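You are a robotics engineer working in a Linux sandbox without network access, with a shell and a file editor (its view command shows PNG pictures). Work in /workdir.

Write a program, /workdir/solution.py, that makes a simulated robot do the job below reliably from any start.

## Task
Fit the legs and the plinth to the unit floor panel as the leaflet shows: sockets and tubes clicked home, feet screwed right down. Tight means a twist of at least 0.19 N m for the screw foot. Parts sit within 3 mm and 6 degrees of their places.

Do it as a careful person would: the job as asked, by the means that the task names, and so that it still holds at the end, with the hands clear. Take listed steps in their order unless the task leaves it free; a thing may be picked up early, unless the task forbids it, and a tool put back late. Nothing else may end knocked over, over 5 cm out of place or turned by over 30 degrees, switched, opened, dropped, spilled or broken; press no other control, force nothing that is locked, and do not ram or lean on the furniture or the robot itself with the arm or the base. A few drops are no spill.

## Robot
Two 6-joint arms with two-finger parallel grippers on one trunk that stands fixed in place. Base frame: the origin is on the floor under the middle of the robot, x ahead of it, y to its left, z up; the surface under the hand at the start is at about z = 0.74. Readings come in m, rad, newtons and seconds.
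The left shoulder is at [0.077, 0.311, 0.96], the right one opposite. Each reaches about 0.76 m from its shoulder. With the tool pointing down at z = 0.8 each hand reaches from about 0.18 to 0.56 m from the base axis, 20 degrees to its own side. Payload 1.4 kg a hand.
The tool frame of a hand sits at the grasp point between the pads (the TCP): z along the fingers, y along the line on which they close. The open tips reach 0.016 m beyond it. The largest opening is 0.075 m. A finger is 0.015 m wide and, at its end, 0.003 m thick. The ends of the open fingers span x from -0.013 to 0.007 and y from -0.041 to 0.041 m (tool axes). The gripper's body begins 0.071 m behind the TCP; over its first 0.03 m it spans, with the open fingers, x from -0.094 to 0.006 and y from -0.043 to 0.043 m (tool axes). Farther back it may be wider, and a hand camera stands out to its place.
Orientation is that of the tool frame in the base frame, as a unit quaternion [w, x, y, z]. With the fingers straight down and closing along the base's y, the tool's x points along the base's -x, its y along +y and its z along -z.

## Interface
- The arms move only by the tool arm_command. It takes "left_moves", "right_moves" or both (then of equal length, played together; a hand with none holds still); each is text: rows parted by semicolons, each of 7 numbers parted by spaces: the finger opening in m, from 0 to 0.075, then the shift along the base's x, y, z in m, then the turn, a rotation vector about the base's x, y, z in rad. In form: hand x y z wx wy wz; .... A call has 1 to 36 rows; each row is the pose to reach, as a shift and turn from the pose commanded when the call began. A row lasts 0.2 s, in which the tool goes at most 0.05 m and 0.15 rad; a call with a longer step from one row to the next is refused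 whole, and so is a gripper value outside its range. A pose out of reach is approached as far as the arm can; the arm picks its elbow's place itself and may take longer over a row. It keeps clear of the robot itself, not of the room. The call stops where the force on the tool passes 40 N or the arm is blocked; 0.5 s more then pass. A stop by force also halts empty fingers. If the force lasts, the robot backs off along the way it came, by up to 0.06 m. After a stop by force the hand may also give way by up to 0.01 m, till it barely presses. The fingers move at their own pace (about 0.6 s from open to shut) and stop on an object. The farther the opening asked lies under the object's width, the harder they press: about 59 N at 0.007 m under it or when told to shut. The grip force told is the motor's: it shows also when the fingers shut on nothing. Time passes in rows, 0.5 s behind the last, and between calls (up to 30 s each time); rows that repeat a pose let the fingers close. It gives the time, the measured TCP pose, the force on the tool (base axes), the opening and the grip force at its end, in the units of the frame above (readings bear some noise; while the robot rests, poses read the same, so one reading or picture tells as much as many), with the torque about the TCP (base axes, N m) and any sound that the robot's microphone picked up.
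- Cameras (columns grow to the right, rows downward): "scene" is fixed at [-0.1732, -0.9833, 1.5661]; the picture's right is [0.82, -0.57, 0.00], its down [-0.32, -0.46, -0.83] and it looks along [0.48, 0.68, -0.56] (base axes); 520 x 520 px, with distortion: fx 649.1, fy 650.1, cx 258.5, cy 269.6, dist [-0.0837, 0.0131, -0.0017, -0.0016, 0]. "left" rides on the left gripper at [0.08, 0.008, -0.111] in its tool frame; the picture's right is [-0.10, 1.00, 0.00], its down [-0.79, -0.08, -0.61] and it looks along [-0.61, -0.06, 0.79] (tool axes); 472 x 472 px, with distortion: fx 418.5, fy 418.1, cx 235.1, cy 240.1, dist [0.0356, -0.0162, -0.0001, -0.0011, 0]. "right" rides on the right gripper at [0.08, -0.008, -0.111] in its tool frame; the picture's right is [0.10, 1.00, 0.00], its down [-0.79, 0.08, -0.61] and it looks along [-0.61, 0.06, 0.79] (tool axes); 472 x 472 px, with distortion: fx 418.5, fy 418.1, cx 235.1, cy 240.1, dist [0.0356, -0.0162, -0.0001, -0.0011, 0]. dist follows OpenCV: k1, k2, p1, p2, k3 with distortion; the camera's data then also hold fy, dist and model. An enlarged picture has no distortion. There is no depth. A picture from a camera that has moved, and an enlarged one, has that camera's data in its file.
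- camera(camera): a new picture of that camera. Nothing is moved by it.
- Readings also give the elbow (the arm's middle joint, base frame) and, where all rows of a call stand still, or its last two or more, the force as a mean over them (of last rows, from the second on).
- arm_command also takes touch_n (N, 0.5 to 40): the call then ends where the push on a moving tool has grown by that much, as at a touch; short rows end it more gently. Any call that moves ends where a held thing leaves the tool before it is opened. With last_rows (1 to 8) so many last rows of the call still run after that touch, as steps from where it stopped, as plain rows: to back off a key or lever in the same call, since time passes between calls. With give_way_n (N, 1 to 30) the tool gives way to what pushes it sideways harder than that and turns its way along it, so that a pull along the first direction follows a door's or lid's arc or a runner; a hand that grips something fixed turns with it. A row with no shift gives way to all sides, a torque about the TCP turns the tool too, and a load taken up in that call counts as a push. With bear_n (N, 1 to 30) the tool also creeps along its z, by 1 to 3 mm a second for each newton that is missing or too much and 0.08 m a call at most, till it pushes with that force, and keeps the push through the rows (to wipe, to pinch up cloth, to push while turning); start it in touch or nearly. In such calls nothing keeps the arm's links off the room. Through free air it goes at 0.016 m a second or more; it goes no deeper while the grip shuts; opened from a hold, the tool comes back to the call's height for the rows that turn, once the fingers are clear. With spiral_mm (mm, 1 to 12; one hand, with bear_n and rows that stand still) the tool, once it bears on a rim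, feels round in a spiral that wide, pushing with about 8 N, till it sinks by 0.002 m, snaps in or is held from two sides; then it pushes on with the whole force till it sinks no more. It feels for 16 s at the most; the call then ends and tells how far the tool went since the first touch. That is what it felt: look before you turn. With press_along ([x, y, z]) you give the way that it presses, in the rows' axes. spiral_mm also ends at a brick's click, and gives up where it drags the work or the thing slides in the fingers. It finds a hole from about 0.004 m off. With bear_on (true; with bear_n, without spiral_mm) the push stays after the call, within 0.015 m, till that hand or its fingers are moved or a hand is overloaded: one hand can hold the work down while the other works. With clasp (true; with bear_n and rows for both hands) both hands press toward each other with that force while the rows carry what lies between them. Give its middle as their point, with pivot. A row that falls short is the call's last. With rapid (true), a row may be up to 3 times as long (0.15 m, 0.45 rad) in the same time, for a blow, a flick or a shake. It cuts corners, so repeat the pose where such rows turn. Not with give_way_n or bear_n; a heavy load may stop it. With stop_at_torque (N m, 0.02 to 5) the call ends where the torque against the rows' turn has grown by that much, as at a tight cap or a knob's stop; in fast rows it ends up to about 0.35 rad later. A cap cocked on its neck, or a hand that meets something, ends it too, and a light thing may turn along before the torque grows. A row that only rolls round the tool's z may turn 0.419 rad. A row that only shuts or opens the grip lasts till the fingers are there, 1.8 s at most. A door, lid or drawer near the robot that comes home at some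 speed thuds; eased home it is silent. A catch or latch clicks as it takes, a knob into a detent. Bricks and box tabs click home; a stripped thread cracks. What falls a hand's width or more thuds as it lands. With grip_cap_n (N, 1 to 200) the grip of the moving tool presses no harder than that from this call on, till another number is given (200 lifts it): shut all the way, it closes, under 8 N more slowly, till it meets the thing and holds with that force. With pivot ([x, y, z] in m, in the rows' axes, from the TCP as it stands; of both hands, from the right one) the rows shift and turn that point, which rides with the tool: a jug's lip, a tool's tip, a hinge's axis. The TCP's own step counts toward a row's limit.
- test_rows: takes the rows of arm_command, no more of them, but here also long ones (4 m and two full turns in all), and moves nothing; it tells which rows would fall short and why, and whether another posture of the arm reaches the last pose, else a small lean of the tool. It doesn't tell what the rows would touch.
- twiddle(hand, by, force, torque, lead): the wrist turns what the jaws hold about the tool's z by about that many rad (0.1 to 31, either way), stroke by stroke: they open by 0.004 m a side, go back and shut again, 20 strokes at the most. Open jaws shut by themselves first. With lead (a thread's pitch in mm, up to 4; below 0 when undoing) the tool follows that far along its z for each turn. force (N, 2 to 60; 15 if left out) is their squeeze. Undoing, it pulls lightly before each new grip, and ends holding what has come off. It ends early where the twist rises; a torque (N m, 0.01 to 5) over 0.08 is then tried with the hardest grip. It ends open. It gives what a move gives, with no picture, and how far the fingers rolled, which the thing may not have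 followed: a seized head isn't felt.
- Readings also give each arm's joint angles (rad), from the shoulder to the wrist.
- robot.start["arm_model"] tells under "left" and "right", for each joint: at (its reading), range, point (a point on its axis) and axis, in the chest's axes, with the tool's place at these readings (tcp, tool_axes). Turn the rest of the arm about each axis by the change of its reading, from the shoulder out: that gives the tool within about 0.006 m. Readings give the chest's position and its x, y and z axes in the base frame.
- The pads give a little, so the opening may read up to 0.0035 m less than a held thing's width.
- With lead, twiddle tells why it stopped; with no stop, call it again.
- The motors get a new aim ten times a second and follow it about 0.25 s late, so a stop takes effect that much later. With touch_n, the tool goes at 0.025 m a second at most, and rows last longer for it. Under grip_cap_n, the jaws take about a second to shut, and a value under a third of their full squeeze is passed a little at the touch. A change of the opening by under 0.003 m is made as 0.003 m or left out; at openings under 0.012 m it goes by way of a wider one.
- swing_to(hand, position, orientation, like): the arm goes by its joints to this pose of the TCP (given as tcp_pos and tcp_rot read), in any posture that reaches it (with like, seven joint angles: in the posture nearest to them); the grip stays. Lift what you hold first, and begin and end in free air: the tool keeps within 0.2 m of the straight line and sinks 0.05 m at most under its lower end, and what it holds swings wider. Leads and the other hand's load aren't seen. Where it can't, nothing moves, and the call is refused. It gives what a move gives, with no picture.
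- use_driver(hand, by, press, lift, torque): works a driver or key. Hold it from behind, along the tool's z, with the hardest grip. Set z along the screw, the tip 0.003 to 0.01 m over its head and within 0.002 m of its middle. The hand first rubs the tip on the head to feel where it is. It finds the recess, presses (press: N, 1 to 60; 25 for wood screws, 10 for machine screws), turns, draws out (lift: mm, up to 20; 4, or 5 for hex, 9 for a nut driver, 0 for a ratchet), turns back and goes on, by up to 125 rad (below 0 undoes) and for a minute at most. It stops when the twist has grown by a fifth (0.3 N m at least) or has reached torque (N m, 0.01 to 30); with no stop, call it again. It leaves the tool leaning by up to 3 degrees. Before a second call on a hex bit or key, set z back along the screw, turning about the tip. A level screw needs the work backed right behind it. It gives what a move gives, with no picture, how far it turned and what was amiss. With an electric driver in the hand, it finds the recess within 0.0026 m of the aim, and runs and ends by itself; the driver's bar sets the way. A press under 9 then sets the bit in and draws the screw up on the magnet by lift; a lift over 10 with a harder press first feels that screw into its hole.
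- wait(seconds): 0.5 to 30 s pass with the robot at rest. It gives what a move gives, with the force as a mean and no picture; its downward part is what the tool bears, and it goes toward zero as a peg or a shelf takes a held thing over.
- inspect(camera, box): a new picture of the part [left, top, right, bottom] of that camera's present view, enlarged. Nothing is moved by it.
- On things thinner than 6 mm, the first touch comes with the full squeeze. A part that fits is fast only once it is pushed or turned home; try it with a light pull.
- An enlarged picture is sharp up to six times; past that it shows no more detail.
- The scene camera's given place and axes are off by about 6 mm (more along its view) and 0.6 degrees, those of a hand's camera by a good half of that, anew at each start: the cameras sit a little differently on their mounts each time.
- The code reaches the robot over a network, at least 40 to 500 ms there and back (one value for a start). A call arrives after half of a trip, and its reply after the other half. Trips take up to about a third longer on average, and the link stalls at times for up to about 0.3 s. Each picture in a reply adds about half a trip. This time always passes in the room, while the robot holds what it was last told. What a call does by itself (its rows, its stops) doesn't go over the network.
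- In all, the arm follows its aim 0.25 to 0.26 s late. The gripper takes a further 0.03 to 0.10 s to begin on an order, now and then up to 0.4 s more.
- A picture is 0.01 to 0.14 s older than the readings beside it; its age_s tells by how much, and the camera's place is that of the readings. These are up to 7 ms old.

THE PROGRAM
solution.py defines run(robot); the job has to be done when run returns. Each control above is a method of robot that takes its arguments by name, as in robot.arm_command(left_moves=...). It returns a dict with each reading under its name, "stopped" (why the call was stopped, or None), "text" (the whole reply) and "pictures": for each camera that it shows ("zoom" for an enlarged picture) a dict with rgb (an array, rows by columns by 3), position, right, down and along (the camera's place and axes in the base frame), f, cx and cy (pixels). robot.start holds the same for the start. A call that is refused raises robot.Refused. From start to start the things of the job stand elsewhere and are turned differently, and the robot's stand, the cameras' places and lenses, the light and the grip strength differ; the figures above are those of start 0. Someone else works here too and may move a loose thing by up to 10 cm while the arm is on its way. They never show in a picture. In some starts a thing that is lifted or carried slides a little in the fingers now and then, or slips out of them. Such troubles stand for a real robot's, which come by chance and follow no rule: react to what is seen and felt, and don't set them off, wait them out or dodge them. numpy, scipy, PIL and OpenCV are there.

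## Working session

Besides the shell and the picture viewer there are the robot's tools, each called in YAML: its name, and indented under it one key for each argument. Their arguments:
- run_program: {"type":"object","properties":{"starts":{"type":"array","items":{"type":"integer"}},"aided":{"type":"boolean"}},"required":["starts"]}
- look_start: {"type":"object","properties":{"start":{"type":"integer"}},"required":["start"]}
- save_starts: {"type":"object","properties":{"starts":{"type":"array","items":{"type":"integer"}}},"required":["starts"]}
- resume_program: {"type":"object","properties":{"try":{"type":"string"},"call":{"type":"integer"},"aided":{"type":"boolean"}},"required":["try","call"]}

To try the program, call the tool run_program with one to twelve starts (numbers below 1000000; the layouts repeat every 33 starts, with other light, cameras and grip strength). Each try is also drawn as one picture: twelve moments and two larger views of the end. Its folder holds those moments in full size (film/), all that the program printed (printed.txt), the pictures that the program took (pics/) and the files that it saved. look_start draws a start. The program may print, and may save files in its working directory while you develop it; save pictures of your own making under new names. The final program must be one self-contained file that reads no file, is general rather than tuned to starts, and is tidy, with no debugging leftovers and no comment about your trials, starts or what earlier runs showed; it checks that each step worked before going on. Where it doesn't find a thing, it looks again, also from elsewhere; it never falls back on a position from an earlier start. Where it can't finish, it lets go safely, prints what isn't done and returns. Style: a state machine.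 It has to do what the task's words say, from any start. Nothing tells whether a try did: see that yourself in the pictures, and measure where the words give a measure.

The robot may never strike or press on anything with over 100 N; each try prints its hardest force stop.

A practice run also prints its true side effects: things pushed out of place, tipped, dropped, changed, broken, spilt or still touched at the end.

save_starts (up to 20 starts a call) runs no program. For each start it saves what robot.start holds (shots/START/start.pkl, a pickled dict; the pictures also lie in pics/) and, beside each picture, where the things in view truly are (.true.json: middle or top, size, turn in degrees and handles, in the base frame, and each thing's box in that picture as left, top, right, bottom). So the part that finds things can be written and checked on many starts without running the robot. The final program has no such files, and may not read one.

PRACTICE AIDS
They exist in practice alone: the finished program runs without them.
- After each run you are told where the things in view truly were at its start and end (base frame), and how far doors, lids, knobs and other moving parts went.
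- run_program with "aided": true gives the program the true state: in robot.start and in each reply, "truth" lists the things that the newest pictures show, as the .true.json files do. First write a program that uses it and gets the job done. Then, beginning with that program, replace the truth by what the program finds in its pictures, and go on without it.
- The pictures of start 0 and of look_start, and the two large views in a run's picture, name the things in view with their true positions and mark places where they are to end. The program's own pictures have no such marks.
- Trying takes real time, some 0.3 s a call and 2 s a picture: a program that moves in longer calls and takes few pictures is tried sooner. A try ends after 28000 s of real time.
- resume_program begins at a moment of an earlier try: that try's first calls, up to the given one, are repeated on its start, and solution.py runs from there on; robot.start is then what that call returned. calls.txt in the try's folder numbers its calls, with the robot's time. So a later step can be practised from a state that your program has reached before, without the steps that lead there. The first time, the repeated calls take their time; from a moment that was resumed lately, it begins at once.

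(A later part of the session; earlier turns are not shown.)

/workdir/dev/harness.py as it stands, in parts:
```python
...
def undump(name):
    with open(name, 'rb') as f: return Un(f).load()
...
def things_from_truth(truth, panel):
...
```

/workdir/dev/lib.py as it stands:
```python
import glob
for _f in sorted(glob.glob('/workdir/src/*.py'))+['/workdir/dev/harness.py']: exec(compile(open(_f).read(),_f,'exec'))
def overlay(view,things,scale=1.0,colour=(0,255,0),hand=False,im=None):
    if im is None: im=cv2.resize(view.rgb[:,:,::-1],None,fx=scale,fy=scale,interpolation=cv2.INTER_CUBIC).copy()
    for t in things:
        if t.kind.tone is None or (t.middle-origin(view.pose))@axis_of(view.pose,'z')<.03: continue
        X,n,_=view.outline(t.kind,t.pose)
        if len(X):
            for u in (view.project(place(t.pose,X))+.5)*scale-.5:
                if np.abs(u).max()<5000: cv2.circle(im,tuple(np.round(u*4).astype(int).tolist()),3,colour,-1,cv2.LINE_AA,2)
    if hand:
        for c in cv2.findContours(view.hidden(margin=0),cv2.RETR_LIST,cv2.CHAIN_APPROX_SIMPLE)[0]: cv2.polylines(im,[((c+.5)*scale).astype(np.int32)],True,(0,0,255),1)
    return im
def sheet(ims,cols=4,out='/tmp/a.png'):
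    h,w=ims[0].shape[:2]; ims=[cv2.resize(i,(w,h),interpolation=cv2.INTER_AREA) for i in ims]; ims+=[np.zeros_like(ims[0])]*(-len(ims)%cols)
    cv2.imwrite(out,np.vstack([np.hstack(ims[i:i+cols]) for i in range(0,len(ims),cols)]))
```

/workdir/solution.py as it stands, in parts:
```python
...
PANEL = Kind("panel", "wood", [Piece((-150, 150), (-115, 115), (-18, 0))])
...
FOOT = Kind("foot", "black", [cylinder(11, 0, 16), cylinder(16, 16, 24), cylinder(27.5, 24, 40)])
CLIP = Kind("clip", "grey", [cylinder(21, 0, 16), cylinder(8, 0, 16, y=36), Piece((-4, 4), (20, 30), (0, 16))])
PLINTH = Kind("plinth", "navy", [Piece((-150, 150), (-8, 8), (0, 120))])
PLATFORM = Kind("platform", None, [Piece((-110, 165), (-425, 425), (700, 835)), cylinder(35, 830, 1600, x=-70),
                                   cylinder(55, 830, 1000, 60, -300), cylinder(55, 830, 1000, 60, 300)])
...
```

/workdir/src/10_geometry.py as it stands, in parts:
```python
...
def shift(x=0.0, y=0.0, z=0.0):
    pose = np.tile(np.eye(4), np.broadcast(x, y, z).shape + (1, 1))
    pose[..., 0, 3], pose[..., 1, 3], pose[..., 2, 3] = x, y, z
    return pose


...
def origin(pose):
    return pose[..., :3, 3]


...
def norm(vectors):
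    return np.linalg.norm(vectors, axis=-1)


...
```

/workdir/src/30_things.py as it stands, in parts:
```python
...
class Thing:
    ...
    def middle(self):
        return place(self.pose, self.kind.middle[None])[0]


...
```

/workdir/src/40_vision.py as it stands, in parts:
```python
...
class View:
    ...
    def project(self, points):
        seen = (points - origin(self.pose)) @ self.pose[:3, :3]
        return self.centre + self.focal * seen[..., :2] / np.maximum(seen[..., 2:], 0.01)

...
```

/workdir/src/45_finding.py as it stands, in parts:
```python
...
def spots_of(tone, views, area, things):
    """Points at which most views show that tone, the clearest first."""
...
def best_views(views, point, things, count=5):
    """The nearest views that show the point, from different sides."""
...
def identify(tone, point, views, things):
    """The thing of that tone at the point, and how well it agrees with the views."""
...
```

```bash
cd /workdir; cat > /tmp/v.py <<'E'
exec(open('/workdir/dev/lib.py').read())
ims=[]
def crop(v,things,p,size):
    c=v.project(p[None])[0]; h=int(size/2*v.focal/norm(p-origin(v.pose))); im=overlay(v,things,2); M=np.float32([[75/h,0,150-150*c[0]/h],[0,75/h,150-150*c[1]/h]]); return cv2.warpAffine(im,M,(300,300))
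for s,kind,p in ((0,FOOT,None),(7,PLINTH,None),(11,CLIP,None),(19,PLINTH,None),(7,FOOT,(0.511,0.39,0.758))):
    rig,panel,truth,n=undump(f'runs/020_start{s}/cal.pkl'); F,boards=undump(f'/tmp/found{s}.pkl'); known=[Thing(PLATFORM,shift()),Thing(PANEL,panel)]+boards+F
    for t in things_from_truth(truth,panel):
        if t.kind is kind and min(norm(t.middle-f.middle) for f in F)>0.02:
            p=t.middle; q,th=identify(kind.tone,p,rig.views,known); print(s,kind.name,p.round(3),q,th and (th.kind.name,th.middle.round(3)))
            area=(origin(panel)[:2]+(0.07,0),(0.27,0.64)); S=np.array(spots_of(kind.tone,rig.views,area,known)); print(len(S),(norm(S[:,:2]-p[:2]).round(2)[:30] if len(S) else ''))
            V=best_views(rig.views,p,known); ims+=[crop(v,[th] if th else [],p,4*kind.radius if kind is not PLINTH else .45) for v in V]+[np.zeros((300,300,3),np.uint8)]*(5-len(V)); break
sheet(ims,5)
E
python3 /tmp/v.py
```

```text
0 foot [0.665 0.235 0.76 ] 0.5055697780412286 ('socket', array([0.663, 0.239, 0.766]))
5 [0.   0.34 0.36 0.95 0.22]
7 plinth [ 0.628 -0.026  0.805] 0.0 None
1 [0.07]
11 clip [0.335 0.275 0.748] 0.43448275862068964 ('clip', array([0.334, 0.28 , 0.748]))
18 [0.21 0.24 0.6  1.06 0.35 0.25 0.15 0.76 0.88 0.12 0.81 0.14 0.81 0.16 1.08 0.01 1.15 0.47]
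19 plinth [ 0.717 -0.035  0.805] 0.4907749077490775 ('plinth', array([ 0.724, -0.036,  0.801]))
1 [0.07]
7 foot [ 0.604 -0.242  0.76 ] 0.31339084574426085 ('socket', array([ 0.606, -0.246,  0.762]))
7 [0.   0.49 0.11 0.33 0.19 0.24 0.62]
```

View /tmp/a.png

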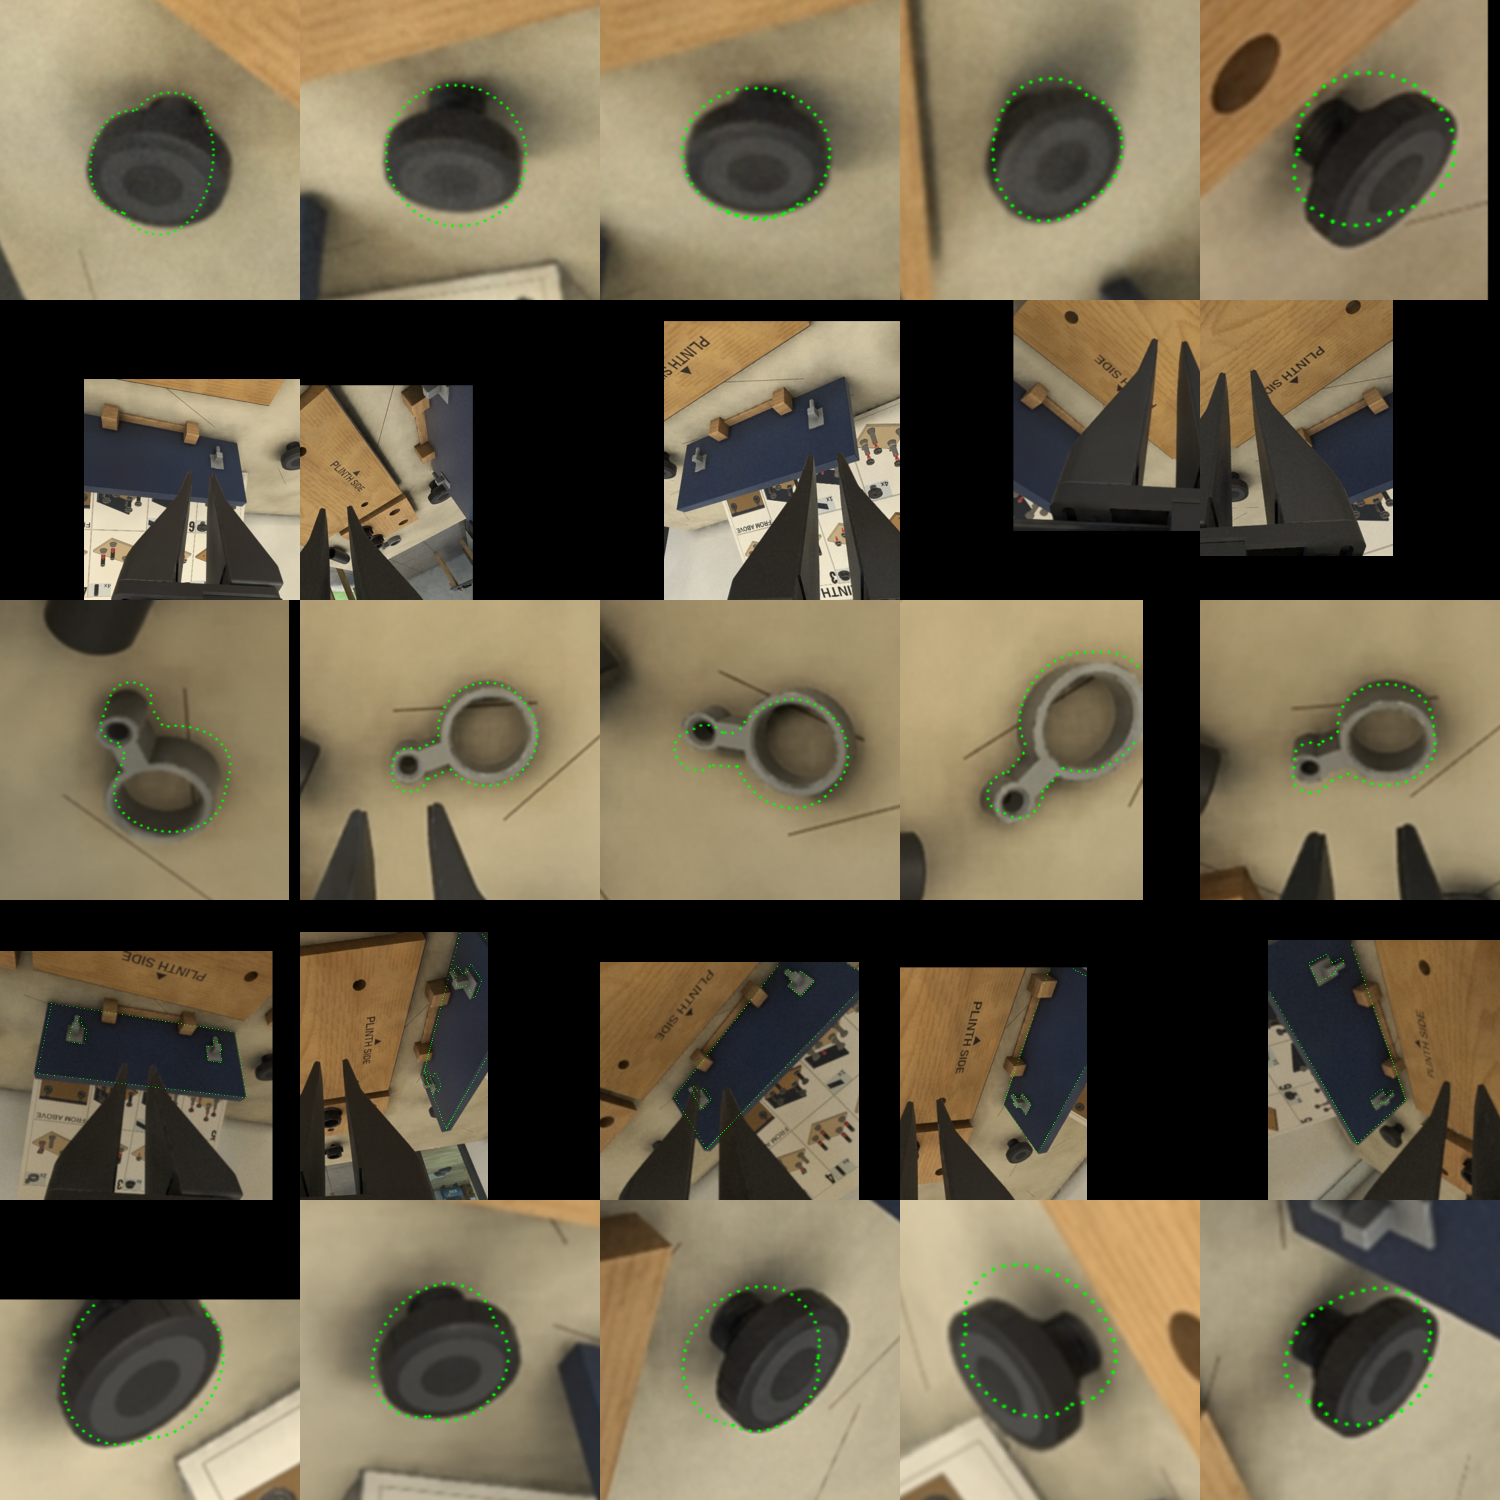

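```bash
cd /workdir; wc -l src/*.py dev/*.py; ls runs | tail -3
```

```text
    16 src/00_head.py
    83 src/10_geometry.py
   180 src/20_arm.py
    82 src/30_things.py
   264 src/40_vision.py
   143 src/45_finding.py
   155 src/50_planner.py
   100 src/60_rig.py
    81 src/65_calibration.py
    33 dev/base.py
    23 dev/cal0.py
    74 dev/cal1.py
    44 dev/cal2.py
    10 dev/e1.py
    31 dev/e2.py
    17 dev/e3.py
    27 dev/e4.py
    17 dev/e5.py
    31 dev/e6.py
     6 dev/ed.py
    23 dev/fr1.py
    55 dev/harness.py
    29 dev/kin.py
    24 dev/kin0.py
    14 dev/layouts.py
    16 dev/lib.py
    11 dev/mont.py
    19 dev/reach.py
    18 dev/shape.py
     8 dev/t1.py
    17 dev/t2.py
    13 dev/t3.py
    10 dev/t4.py
     9 dev/t5.py
    35 dev/x1.py
    17 dev/x10.py
    10 dev/x2.py
    27 dev/x3.py
    42 dev/x4.py
    19 dev/x5.py
    23 dev/x6.py
    61 dev/x7.py
    42 dev/x8.py
    23 dev/x9.py
  1982 total
020_start4
020_start7
021_start0
```

```bash
cd /workdir; cat src/00_head.py src/10_geometry.py src/20_arm.py src/30_things.py
```

```text
"""Fits the legs and the plinth to the unit floor panel, in the order of the leaflet."""
import itertools

import cv2
import numpy as np
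from scipy.optimize import least_squares
from scipy.spatial.transform import Rotation

cv2.setNumThreads(1)
DEG = np.pi / 180
UP = np.array([0.0, 0.0, 1.0])
TABLE = 0.74


class Setback(Exception):
    """A step did not work."""
# ---------------------------------------------------------------- poses (4 x 4, singly or stacked)

def shift(x=0.0, y=0.0, z=0.0):
    pose = np.tile(np.eye(4), np.broadcast(x, y, z).shape + (1, 1))
    pose[..., 0, 3], pose[..., 1, 3], pose[..., 2, 3] = x, y, z
    return pose


def spin(axis, angle):
    i, j = {"x": (1, 2), "y": (2, 0), "z": (0, 1)}[axis]
    pose = np.tile(np.eye(4), np.shape(angle) + (1, 1))
    pose[..., i, i] = pose[..., j, j] = np.cos(angle)
    pose[..., j, i] = np.sin(angle)
    pose[..., i, j] = -np.sin(angle)
    return pose


def inverse(pose):
    return np.linalg.inv(pose)


def place(pose, points):
    return points @ np.swapaxes(pose[..., :3, :3], -1, -2) + pose[..., None, :3, 3]


def origin(pose):
    return pose[..., :3, 3]


def axis_of(pose, axis):
    return pose[..., :3, "xyz".index(axis)]


def heading(pose):
    return np.arctan2(pose[..., 1, 0], pose[..., 0, 0])


def lean_of(pose):
    return np.arccos(np.clip(pose[..., 2, 2], -1, 1))


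def moved(pose, by):
    pose = pose.copy()
    pose[..., :3, 3] += by
    return pose


def twisted(pose, twist, pivot):
    """The pose turned about the pivot by twist[3:] and shifted by twist[:3]."""
    turn = Rotation.from_rotvec(twist[3:]).as_matrix()
    change = shift(*(pivot + twist[:3] - turn @ pivot))
    change[:3, :3] = turn
    return change @ pose


def between(start, end):
    """Shift and rotation vector that lead from one pose to another."""
    turn = end[..., :3, :3] @ np.swapaxes(start[..., :3, :3], -1, -2)
    return np.concatenate([origin(end) - origin(start), Rotation.from_matrix(turn).as_rotvec()], -1)


def glide(start, end, step=0.01):
    """Poses along the straight way from start to end, without the start."""
    twist = between(start, end)
    count = int(max(norm(twist[:3]), 0.25 * norm(twist[3:])) / step) + 1
    return np.array([twisted(start, twist * k / count, origin(start)) for k in range(1, count + 1)])


def norm(vectors):
    return np.linalg.norm(vectors, axis=-1)


def wrapped(angle):
    return (angle + np.pi) % (2 * np.pi) - np.pi


def grid(*values):
    return [v.ravel() for v in np.meshgrid(*values, indexing="ij")]


def pointing(yaw, tilt):
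    """Tool axes with the fingers down, tilted away from the hand camera, then turned by yaw."""
    return spin("z", yaw) @ spin("y", np.pi - np.asarray(tilt))
# ---------------------------------------------------------------- the arms

UPPER_ARM = 0.264
FOREARM = np.array([0.245, 0.06])
WRIST = 0.074
HAND = shift(0.1663, 0, -0.044) @ spin("y", np.pi / 2)
LOWEST = np.array([-2.0, -1.0, -1.5, -1.536, -1.536, -2.059])
HIGHEST = np.array([2.0, 2.0, 1.45, 1.536, 1.536, 2.059])
STIFFNESS = np.array([80.0, 80.0, 80.0, 10.0, 10.0, 10.0])
OPEN = 0.075


class Arm:
    """Kinematics of one arm, and the gap between its readings, its commands and where it truly is.

    The links lie off the readings by an offset, by sag under their weight and by play in the gears.
    The readings trail the commands by up to a dead band; lag says how much of it (-1 to 1) is taken up, and more
    than that is a push on something. push is the force and torque that the tool is to put on what it touches.
    """

    GEAR_PLAY = np.array([0.14, 0.09, 0.03, 0.0, 0.07, 0.02]) * DEG
    LOAD_FRICTION = np.array([0, 0.11, 0.06, 0, 0, 0])

    def __init__(self, name, start):
        self.name = name
        self.side = 1 if name == "left" else -1
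        self.base = np.array([0.06, 0.3 * self.side, 0.96])
        self.offset = np.zeros(6)
        self.flex = np.array([0.05, 0.05, 0.05, 1.0, 0.7, 0.7]) * DEG
        self.friction = np.array([0.38, 0.75, 0.85, 0.9, 0.72, 0.78]) * DEG
        self.lag = np.zeros(6)
        self.opening = OPEN
        self.load = None
        self.push = None
        self.note(start)
        self.given_mount = inverse(self.forward(self.read)) @ camera_pose(start["pictures"][name])
        self.mount = self.given_mount

    def note(self, reply):
        q = reply[self.name + "_joint angles"]
        self.read = np.array([-self.side * q[0], q[1], q[3] - np.pi / 2, q[4],
                              self.side * (q[5] - np.pi / 2), -self.side * q[6]])
        self.force = np.array(reply[self.name + "_force"])
        self.torque = np.array(reply[self.name + "_ft_torque"])
        self.width = reply[self.name + "_gripper_width"]

    def links(self, joints):
        """The frames behind each joint, and the tool's."""
        q = np.moveaxis(joints, -1, 0)
        steps = [shift(*self.base) @ spin("z", q[0]), shift(0.02) @ spin("y", q[1]),
                 shift(z=UPPER_ARM) @ spin("y", q[2]), shift(FOREARM[0], 0, FOREARM[1]) @ spin("y", q[3]),
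                 shift(WRIST) @ spin("z", q[4]), spin("x", q[5]), HAND]
        return list(itertools.accumulate(steps, np.matmul))

    def forward(self, joints):
        return self.links(joints)[-1]

    def solve(self, tool):
        """Joint angles for tool poses, and how far (rad) they keep from all limits; below 0: out of reach."""
        wrist = tool @ inverse(HAND)
        x, y, z = np.moveaxis(origin(wrist) - self.base, -1, 0)
        swing = np.arctan2(y, x)
        m = spin("z", -swing) @ wrist
        pitch = np.arctan2(-m[..., 2, 0], m[..., 0, 0])
        pitch = np.where(pitch < -2, pitch + 2 * np.pi, pitch)
        out, rise = np.hypot(x, y) - 0.02 - WRIST * np.cos(pitch), z + WRIST * np.sin(pitch)
        span, fore = np.hypot(out, rise), norm(FOREARM)
        at_shoulder = np.arccos(np.clip((UPPER_ARM ** 2 + span ** 2 - fore ** 2) / (2 * UPPER_ARM * span), -1, 1))
        at_wrist = np.arccos(np.clip((fore ** 2 + span ** 2 - UPPER_ARM ** 2) / (2 * fore * span), -1, 1))
        shoulder = np.pi / 2 - np.arctan2(rise, out) - at_shoulder
        slope = np.arctan2(FOREARM[1], FOREARM[0]) - np.arctan2(rise, out) + at_wrist
        joints = np.stack([swing, shoulder, slope - shoulder, pitch - slope, np.arcsin(np.clip(m[..., 1, 0], -1, 1)),
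                           np.arctan2(-m[..., 1, 2], m[..., 1, 1])], -1)
        read = joints - self.offset
        room = np.minimum(read - LOWEST, HIGHEST - read).min(-1)
        room = np.minimum(room, 1.4 - np.abs(joints[..., 4]))
        return joints, np.minimum(room, 8 * (UPPER_ARM + fore - span))

    def gravity(self, joints):
        links = self.links(joints)
        weights = [(origin(links[2]), 1.15), (origin(links[3]), 0.75), (origin(links[4]), 0.55),
                   (origin(links[5]) + 0.06 * axis_of(links[5], "x"), 0.7)]
        moments = [sum(np.sum(axis_of(links[j], axis) * np.cross(at - origin(links[j]), -9.81 * mass * UP), -1)
                       for at, mass in weights[min(max(j - 1, 0), 3):]) for j, axis in enumerate("zyyyzx")]
        return np.stack(moments, -1)

    def moments(self, joints, push):
        """The joint torques that make the tool push with a force and a torque."""
        links = self.links(joints)
        return np.stack([np.sum(axis_of(link, axis) * (np.cross(origin(links[-1]) - origin(link), push[:3]) + push[3:]), -1)
                         for link, axis in zip(links, "zyyyzx")], -1)

    def bias(self, joints):
        return self.offset + self.flex * self.gravity(joints)

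    def band(self, joints):
        return self.friction * (1 + self.LOAD_FRICTION * np.abs(self.gravity(joints)))

    def slack(self, lag):
        return -self.GEAR_PLAY * np.clip(lag, -1, 1)

    def true(self, read, lag):
        strain = self.flex * STIFFNESS * self.band(read) * (lag - np.clip(lag, -1.3, 1.3))
        return read + self.bias(read + self.offset) + self.slack(lag) - strain

    @property
    def joints(self):
        return self.true(self.read, self.lag)

    @property
    def tool(self):
        return self.forward(self.joints)

    def aims(self, path):
        """Commands that take the links along a path of true joint angles, and the lag at each."""
        joints = np.vstack([self.joints, path])
        wanted = joints - self.bias(joints)
        lags = [np.clip(self.lag, -1.3, 1.3)]
        for step in np.diff(wanted, axis=0):
            lags.append(np.clip(lags[-1] + step / (0.08 * DEG), np.minimum(lags[-1], -1), np.maximum(lags[-1], 1)))
        lags = np.array(lags)
        aims = wanted - self.slack(lags) + lags * self.band(wanted)
        if self.push is not None:
            aims += (1 / STIFFNESS + self.flex) * self.moments(joints, self.push)
        aims[0] = self.read + self.lag * self.band(self.read)
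        return aims, lags

    def observe(self, reply, aim, lag):
        """Takes the readings after a command, and learns the dead bands from joints that turned round."""
        before, lag_before = self.read, self.lag
        self.note(reply)
        if aim is None:
            self.lag = np.zeros(6)
            return
        went, seen = self.read - before, (aim - self.read) / self.band(self.read)
        if self.push is not None:
            self.lag = seen
            return
        dragged = (np.abs(went) > 0.3 * DEG) & (np.abs(lag) > 0.95)
        turned = dragged & (np.abs(went) > DEG) & (lag * lag_before < -0.7)
        far = min(1.0, 0.3 + np.abs(went).max() / (15 * DEG))
        self.friction = self.friction * (1 + (0.2 - 0.12 * far) * turned * np.clip((np.abs(seen) - 1) / 2, -0.3, 0.3))
        self.lag = np.clip(seen + far * dragged * (np.sign(lag) - seen), -1.3, 1.3)


def drive(robot, paths, hold=2, **options):
    """Sends arms along paths of true joint angles (of equal length) and returns the last reply."""
    plans = {arm: np.hstack(arm.aims(np.atleast_2d(path))) for arm, path in paths.items()}
    needs = []
    for arm, plan in plans.items():
        tools = arm.forward(plan[:, :6])
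        steps = between(tools[:-1], tools[1:])
        needs += [norm(steps[:, :3]) / 0.045, norm(steps[:, 3:]) / 0.135]
    counts = np.max(needs, 0).astype(int) + 1
    ticks = np.concatenate([[0]] + [k + np.arange(1, n + 1) / n for k, n in enumerate(counts)] + [[len(counts)] * hold])
    plans = {arm: np.array([np.interp(ticks, np.arange(len(plan)), column) for column in plan.T]).T
             for arm, plan in plans.items()}
    for first in range(0, len(ticks) - 1, 36):
        last = min(first + 36, len(ticks) - 1)
        moves = {}
        for arm, plan in plans.items():
            tools = arm.forward(plan[first:last + 1, :6])
            moves[arm.name + "_moves"] = as_rows(arm.opening, between(tools[0], tools[1:]))
        reply = robot.arm_command(**moves, **options)
        unknown = reply["stopped"] or "out of reach" in reply["text"] or "bear_n" in options
        for arm, plan in plans.items():
            arm.observe(reply, None if unknown else plan[last, :6], plan[last, 6:])
        if reply["stopped"]:
            break
    return reply


def as_rows(opening, twists):
    return "; ".join(" ".join(f"{value:.5f}" for value in (opening, *twist)) for twist in twists)


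def camera_pose(picture):
    pose = shift(*picture["position"])
    pose[:3, :3] = Rotation.from_matrix(np.c_[picture["right"], picture["down"], picture["along"]]).as_matrix()
    return pose
# ---------------------------------------------------------------- the things, as sets of convex pieces

class Piece:
    """A box in the frame of its thing, given in mm."""

    def __init__(self, xs, ys, zs):
        bounds = np.array([xs, ys, zs]) / 1000
        self.centre, self.half = bounds.mean(1), np.abs(bounds[:, 1] - bounds[:, 0]) / 2
        self.corners = self.skin = self.centre + self.half * list(itertools.product((-1, 1), repeat=3))

    def beyond(self, offset):
        return offset - self.half

    def distance(self, points):
        beyond = self.beyond(np.abs(points - self.centre))
        return norm(np.maximum(beyond, 0)) + np.minimum(beyond.max(-1), 0)


class Drum(Piece):
    """An upright cylinder; foot and crown say how far in and how far along its two rims are cut back."""

    def __init__(self, radius, low, high, x=0, y=0, foot=(0.6, 0.6), crown=(0.6, 0.6)):
        super().__init__((x - radius, x + radius), (y - radius, y + radius), (low, high))
        around = np.c_[np.cos(np.arange(40) * np.pi / 20), np.sin(np.arange(40) * np.pi / 20)]
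        rings = [(radius - foot[0], low), (radius, low + foot[1]), (radius, high - crown[1]), (radius - crown[0], high)]
        self.corners = np.vstack([np.c_[r * around + (x, y), np.full(40, z)] for r, z in rings]) / 1000
        self.skin = self.corners[40:120:5]

    def beyond(self, offset):
        return np.stack([norm(offset[..., :2]) - self.half[0], offset[..., 2] - self.half[2]], -1)


class Kind:
    """A sort of thing. looks: the parts of it whose outlines show in pictures; rests: the tilts at which it lies still."""

    def __init__(self, name, tone, pieces, rests=(0,), looks=None):
        self.name, self.tone, self.pieces, self.rests, self.looks = name, tone, pieces, rests, looks or [self]
        self.corners = np.vstack([piece.corners for piece in pieces])
        self.middle = (self.corners.min(0) + self.corners.max(0)) / 2
        self.radius = norm(self.corners - self.middle).max()
        self.skin = np.vstack([piece.skin for piece in pieces])

    def resting(self, x, y, floor, yaw=0.0, tilt=0.0):
        """The pose on a floor, with the middle over x, y."""
        pose = spin("z", yaw) @ spin("y", tilt) @ shift(*-self.middle)
        return moved(pose, (x, y, floor - place(pose, self.corners)[:, 2].min()))


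class Thing:
    def __init__(self, kind, pose):
        self.kind, self.pose = kind, pose

    @property
    def middle(self):
        return place(self.pose, self.kind.middle[None])[0]


# Panel: origin in the middle of its top, y to the plinth side. Socket: origin under the flange. Tube: origin at the
# closed end. Foot: origin at the end of the thread. Clip: origin under the ring, y to the eye. Plinth: origin in the
# middle of its face's lower edge, pins toward -y.
HOLES = np.array([(-0.105, 0.048, 0), (0.105, 0.048, 0), (-0.105, -0.075, 0), (0.105, -0.075, 0)])
HOLE_RADIUS = 0.0075
PANEL = Kind("panel", "wood", [Piece((-150, 150), (-115, 115), (-18, 0))])
SOCKET = Kind("socket", "black", [Drum(7, -12, 0), Drum(28, 0, 3.2, foot=(0, 0), crown=(0, 0)),
                                  Drum(21.1, 3, 24, crown=(1, 1))], (0, 30, 109, 180))
TUBE = Kind("tube", "black", [Drum(16, 0, 100)], (0, 90))
FOOT = Kind("foot", "black", [Drum(11.9, 0, 16, foot=(1.8, 1.8)), Drum(16, 16, 27),
                              Drum(27.2, 26.5, 40, foot=(0.2, 0.2), crown=(7, 1.6))], (0, 59, 90, 180))
CLIP = Kind("clip", "grey", [Drum(20.8, 0, 16, foot=(0.2, 0.2), crown=(0.2, 0.2)), Piece((-5, 5), (19, 31), (0, 16)),
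                             Drum(7.75, 0, 16, y=37, foot=(0.2, 0.2), crown=(0.2, 0.2))])
BRACKETS = Kind("brackets", "pale", [piece for x in (-105, 105) for piece in (
    Piece((x - 11, x + 11), (-1.5, 0), (38, 64)), Piece((x - 4.8, x + 4.8), (-14.3, 0), (41.5, 51)),
    Drum(3, 26.3, 42, x, -9.5, foot=(1.2, 1.5)))])
PLINTH = Kind("plinth", "navy", [Piece((-150, 150), (0, 16), (0, 120))] + BRACKETS.pieces,
              looks=[Kind("face", "navy", [Piece((-150, 150), (0, 0.01), (0, 120))]), BRACKETS])
PLATFORM = Kind("platform", None, [Piece((-110, 165), (-425, 425), (700, 835)), Drum(35, 830, 1600, x=-70),
                                   Drum(55, 830, 1000, 60, -300), Drum(55, 830, 1000, 60, 300)])
UNSEEN = Kind("unseen things", None, [Piece((150, 1100), (-800, 800), (700, 885)),
                                      Piece((640, 1100), (-800, 800), (700, 1100)),
                                      Piece((-400, 1100), (590, 800), (700, 1600))])
ROOM = Kind("walls and leaflet", None, [Piece((-900, 700), (745, 900), (0, 900)), Piece((520, 700), (-900, 900), (0, 900)),
                                        Piece((295, 520), (-230, 230), (0, 80)), Piece((335, 520), (-230, 230), (0, 330))])
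```

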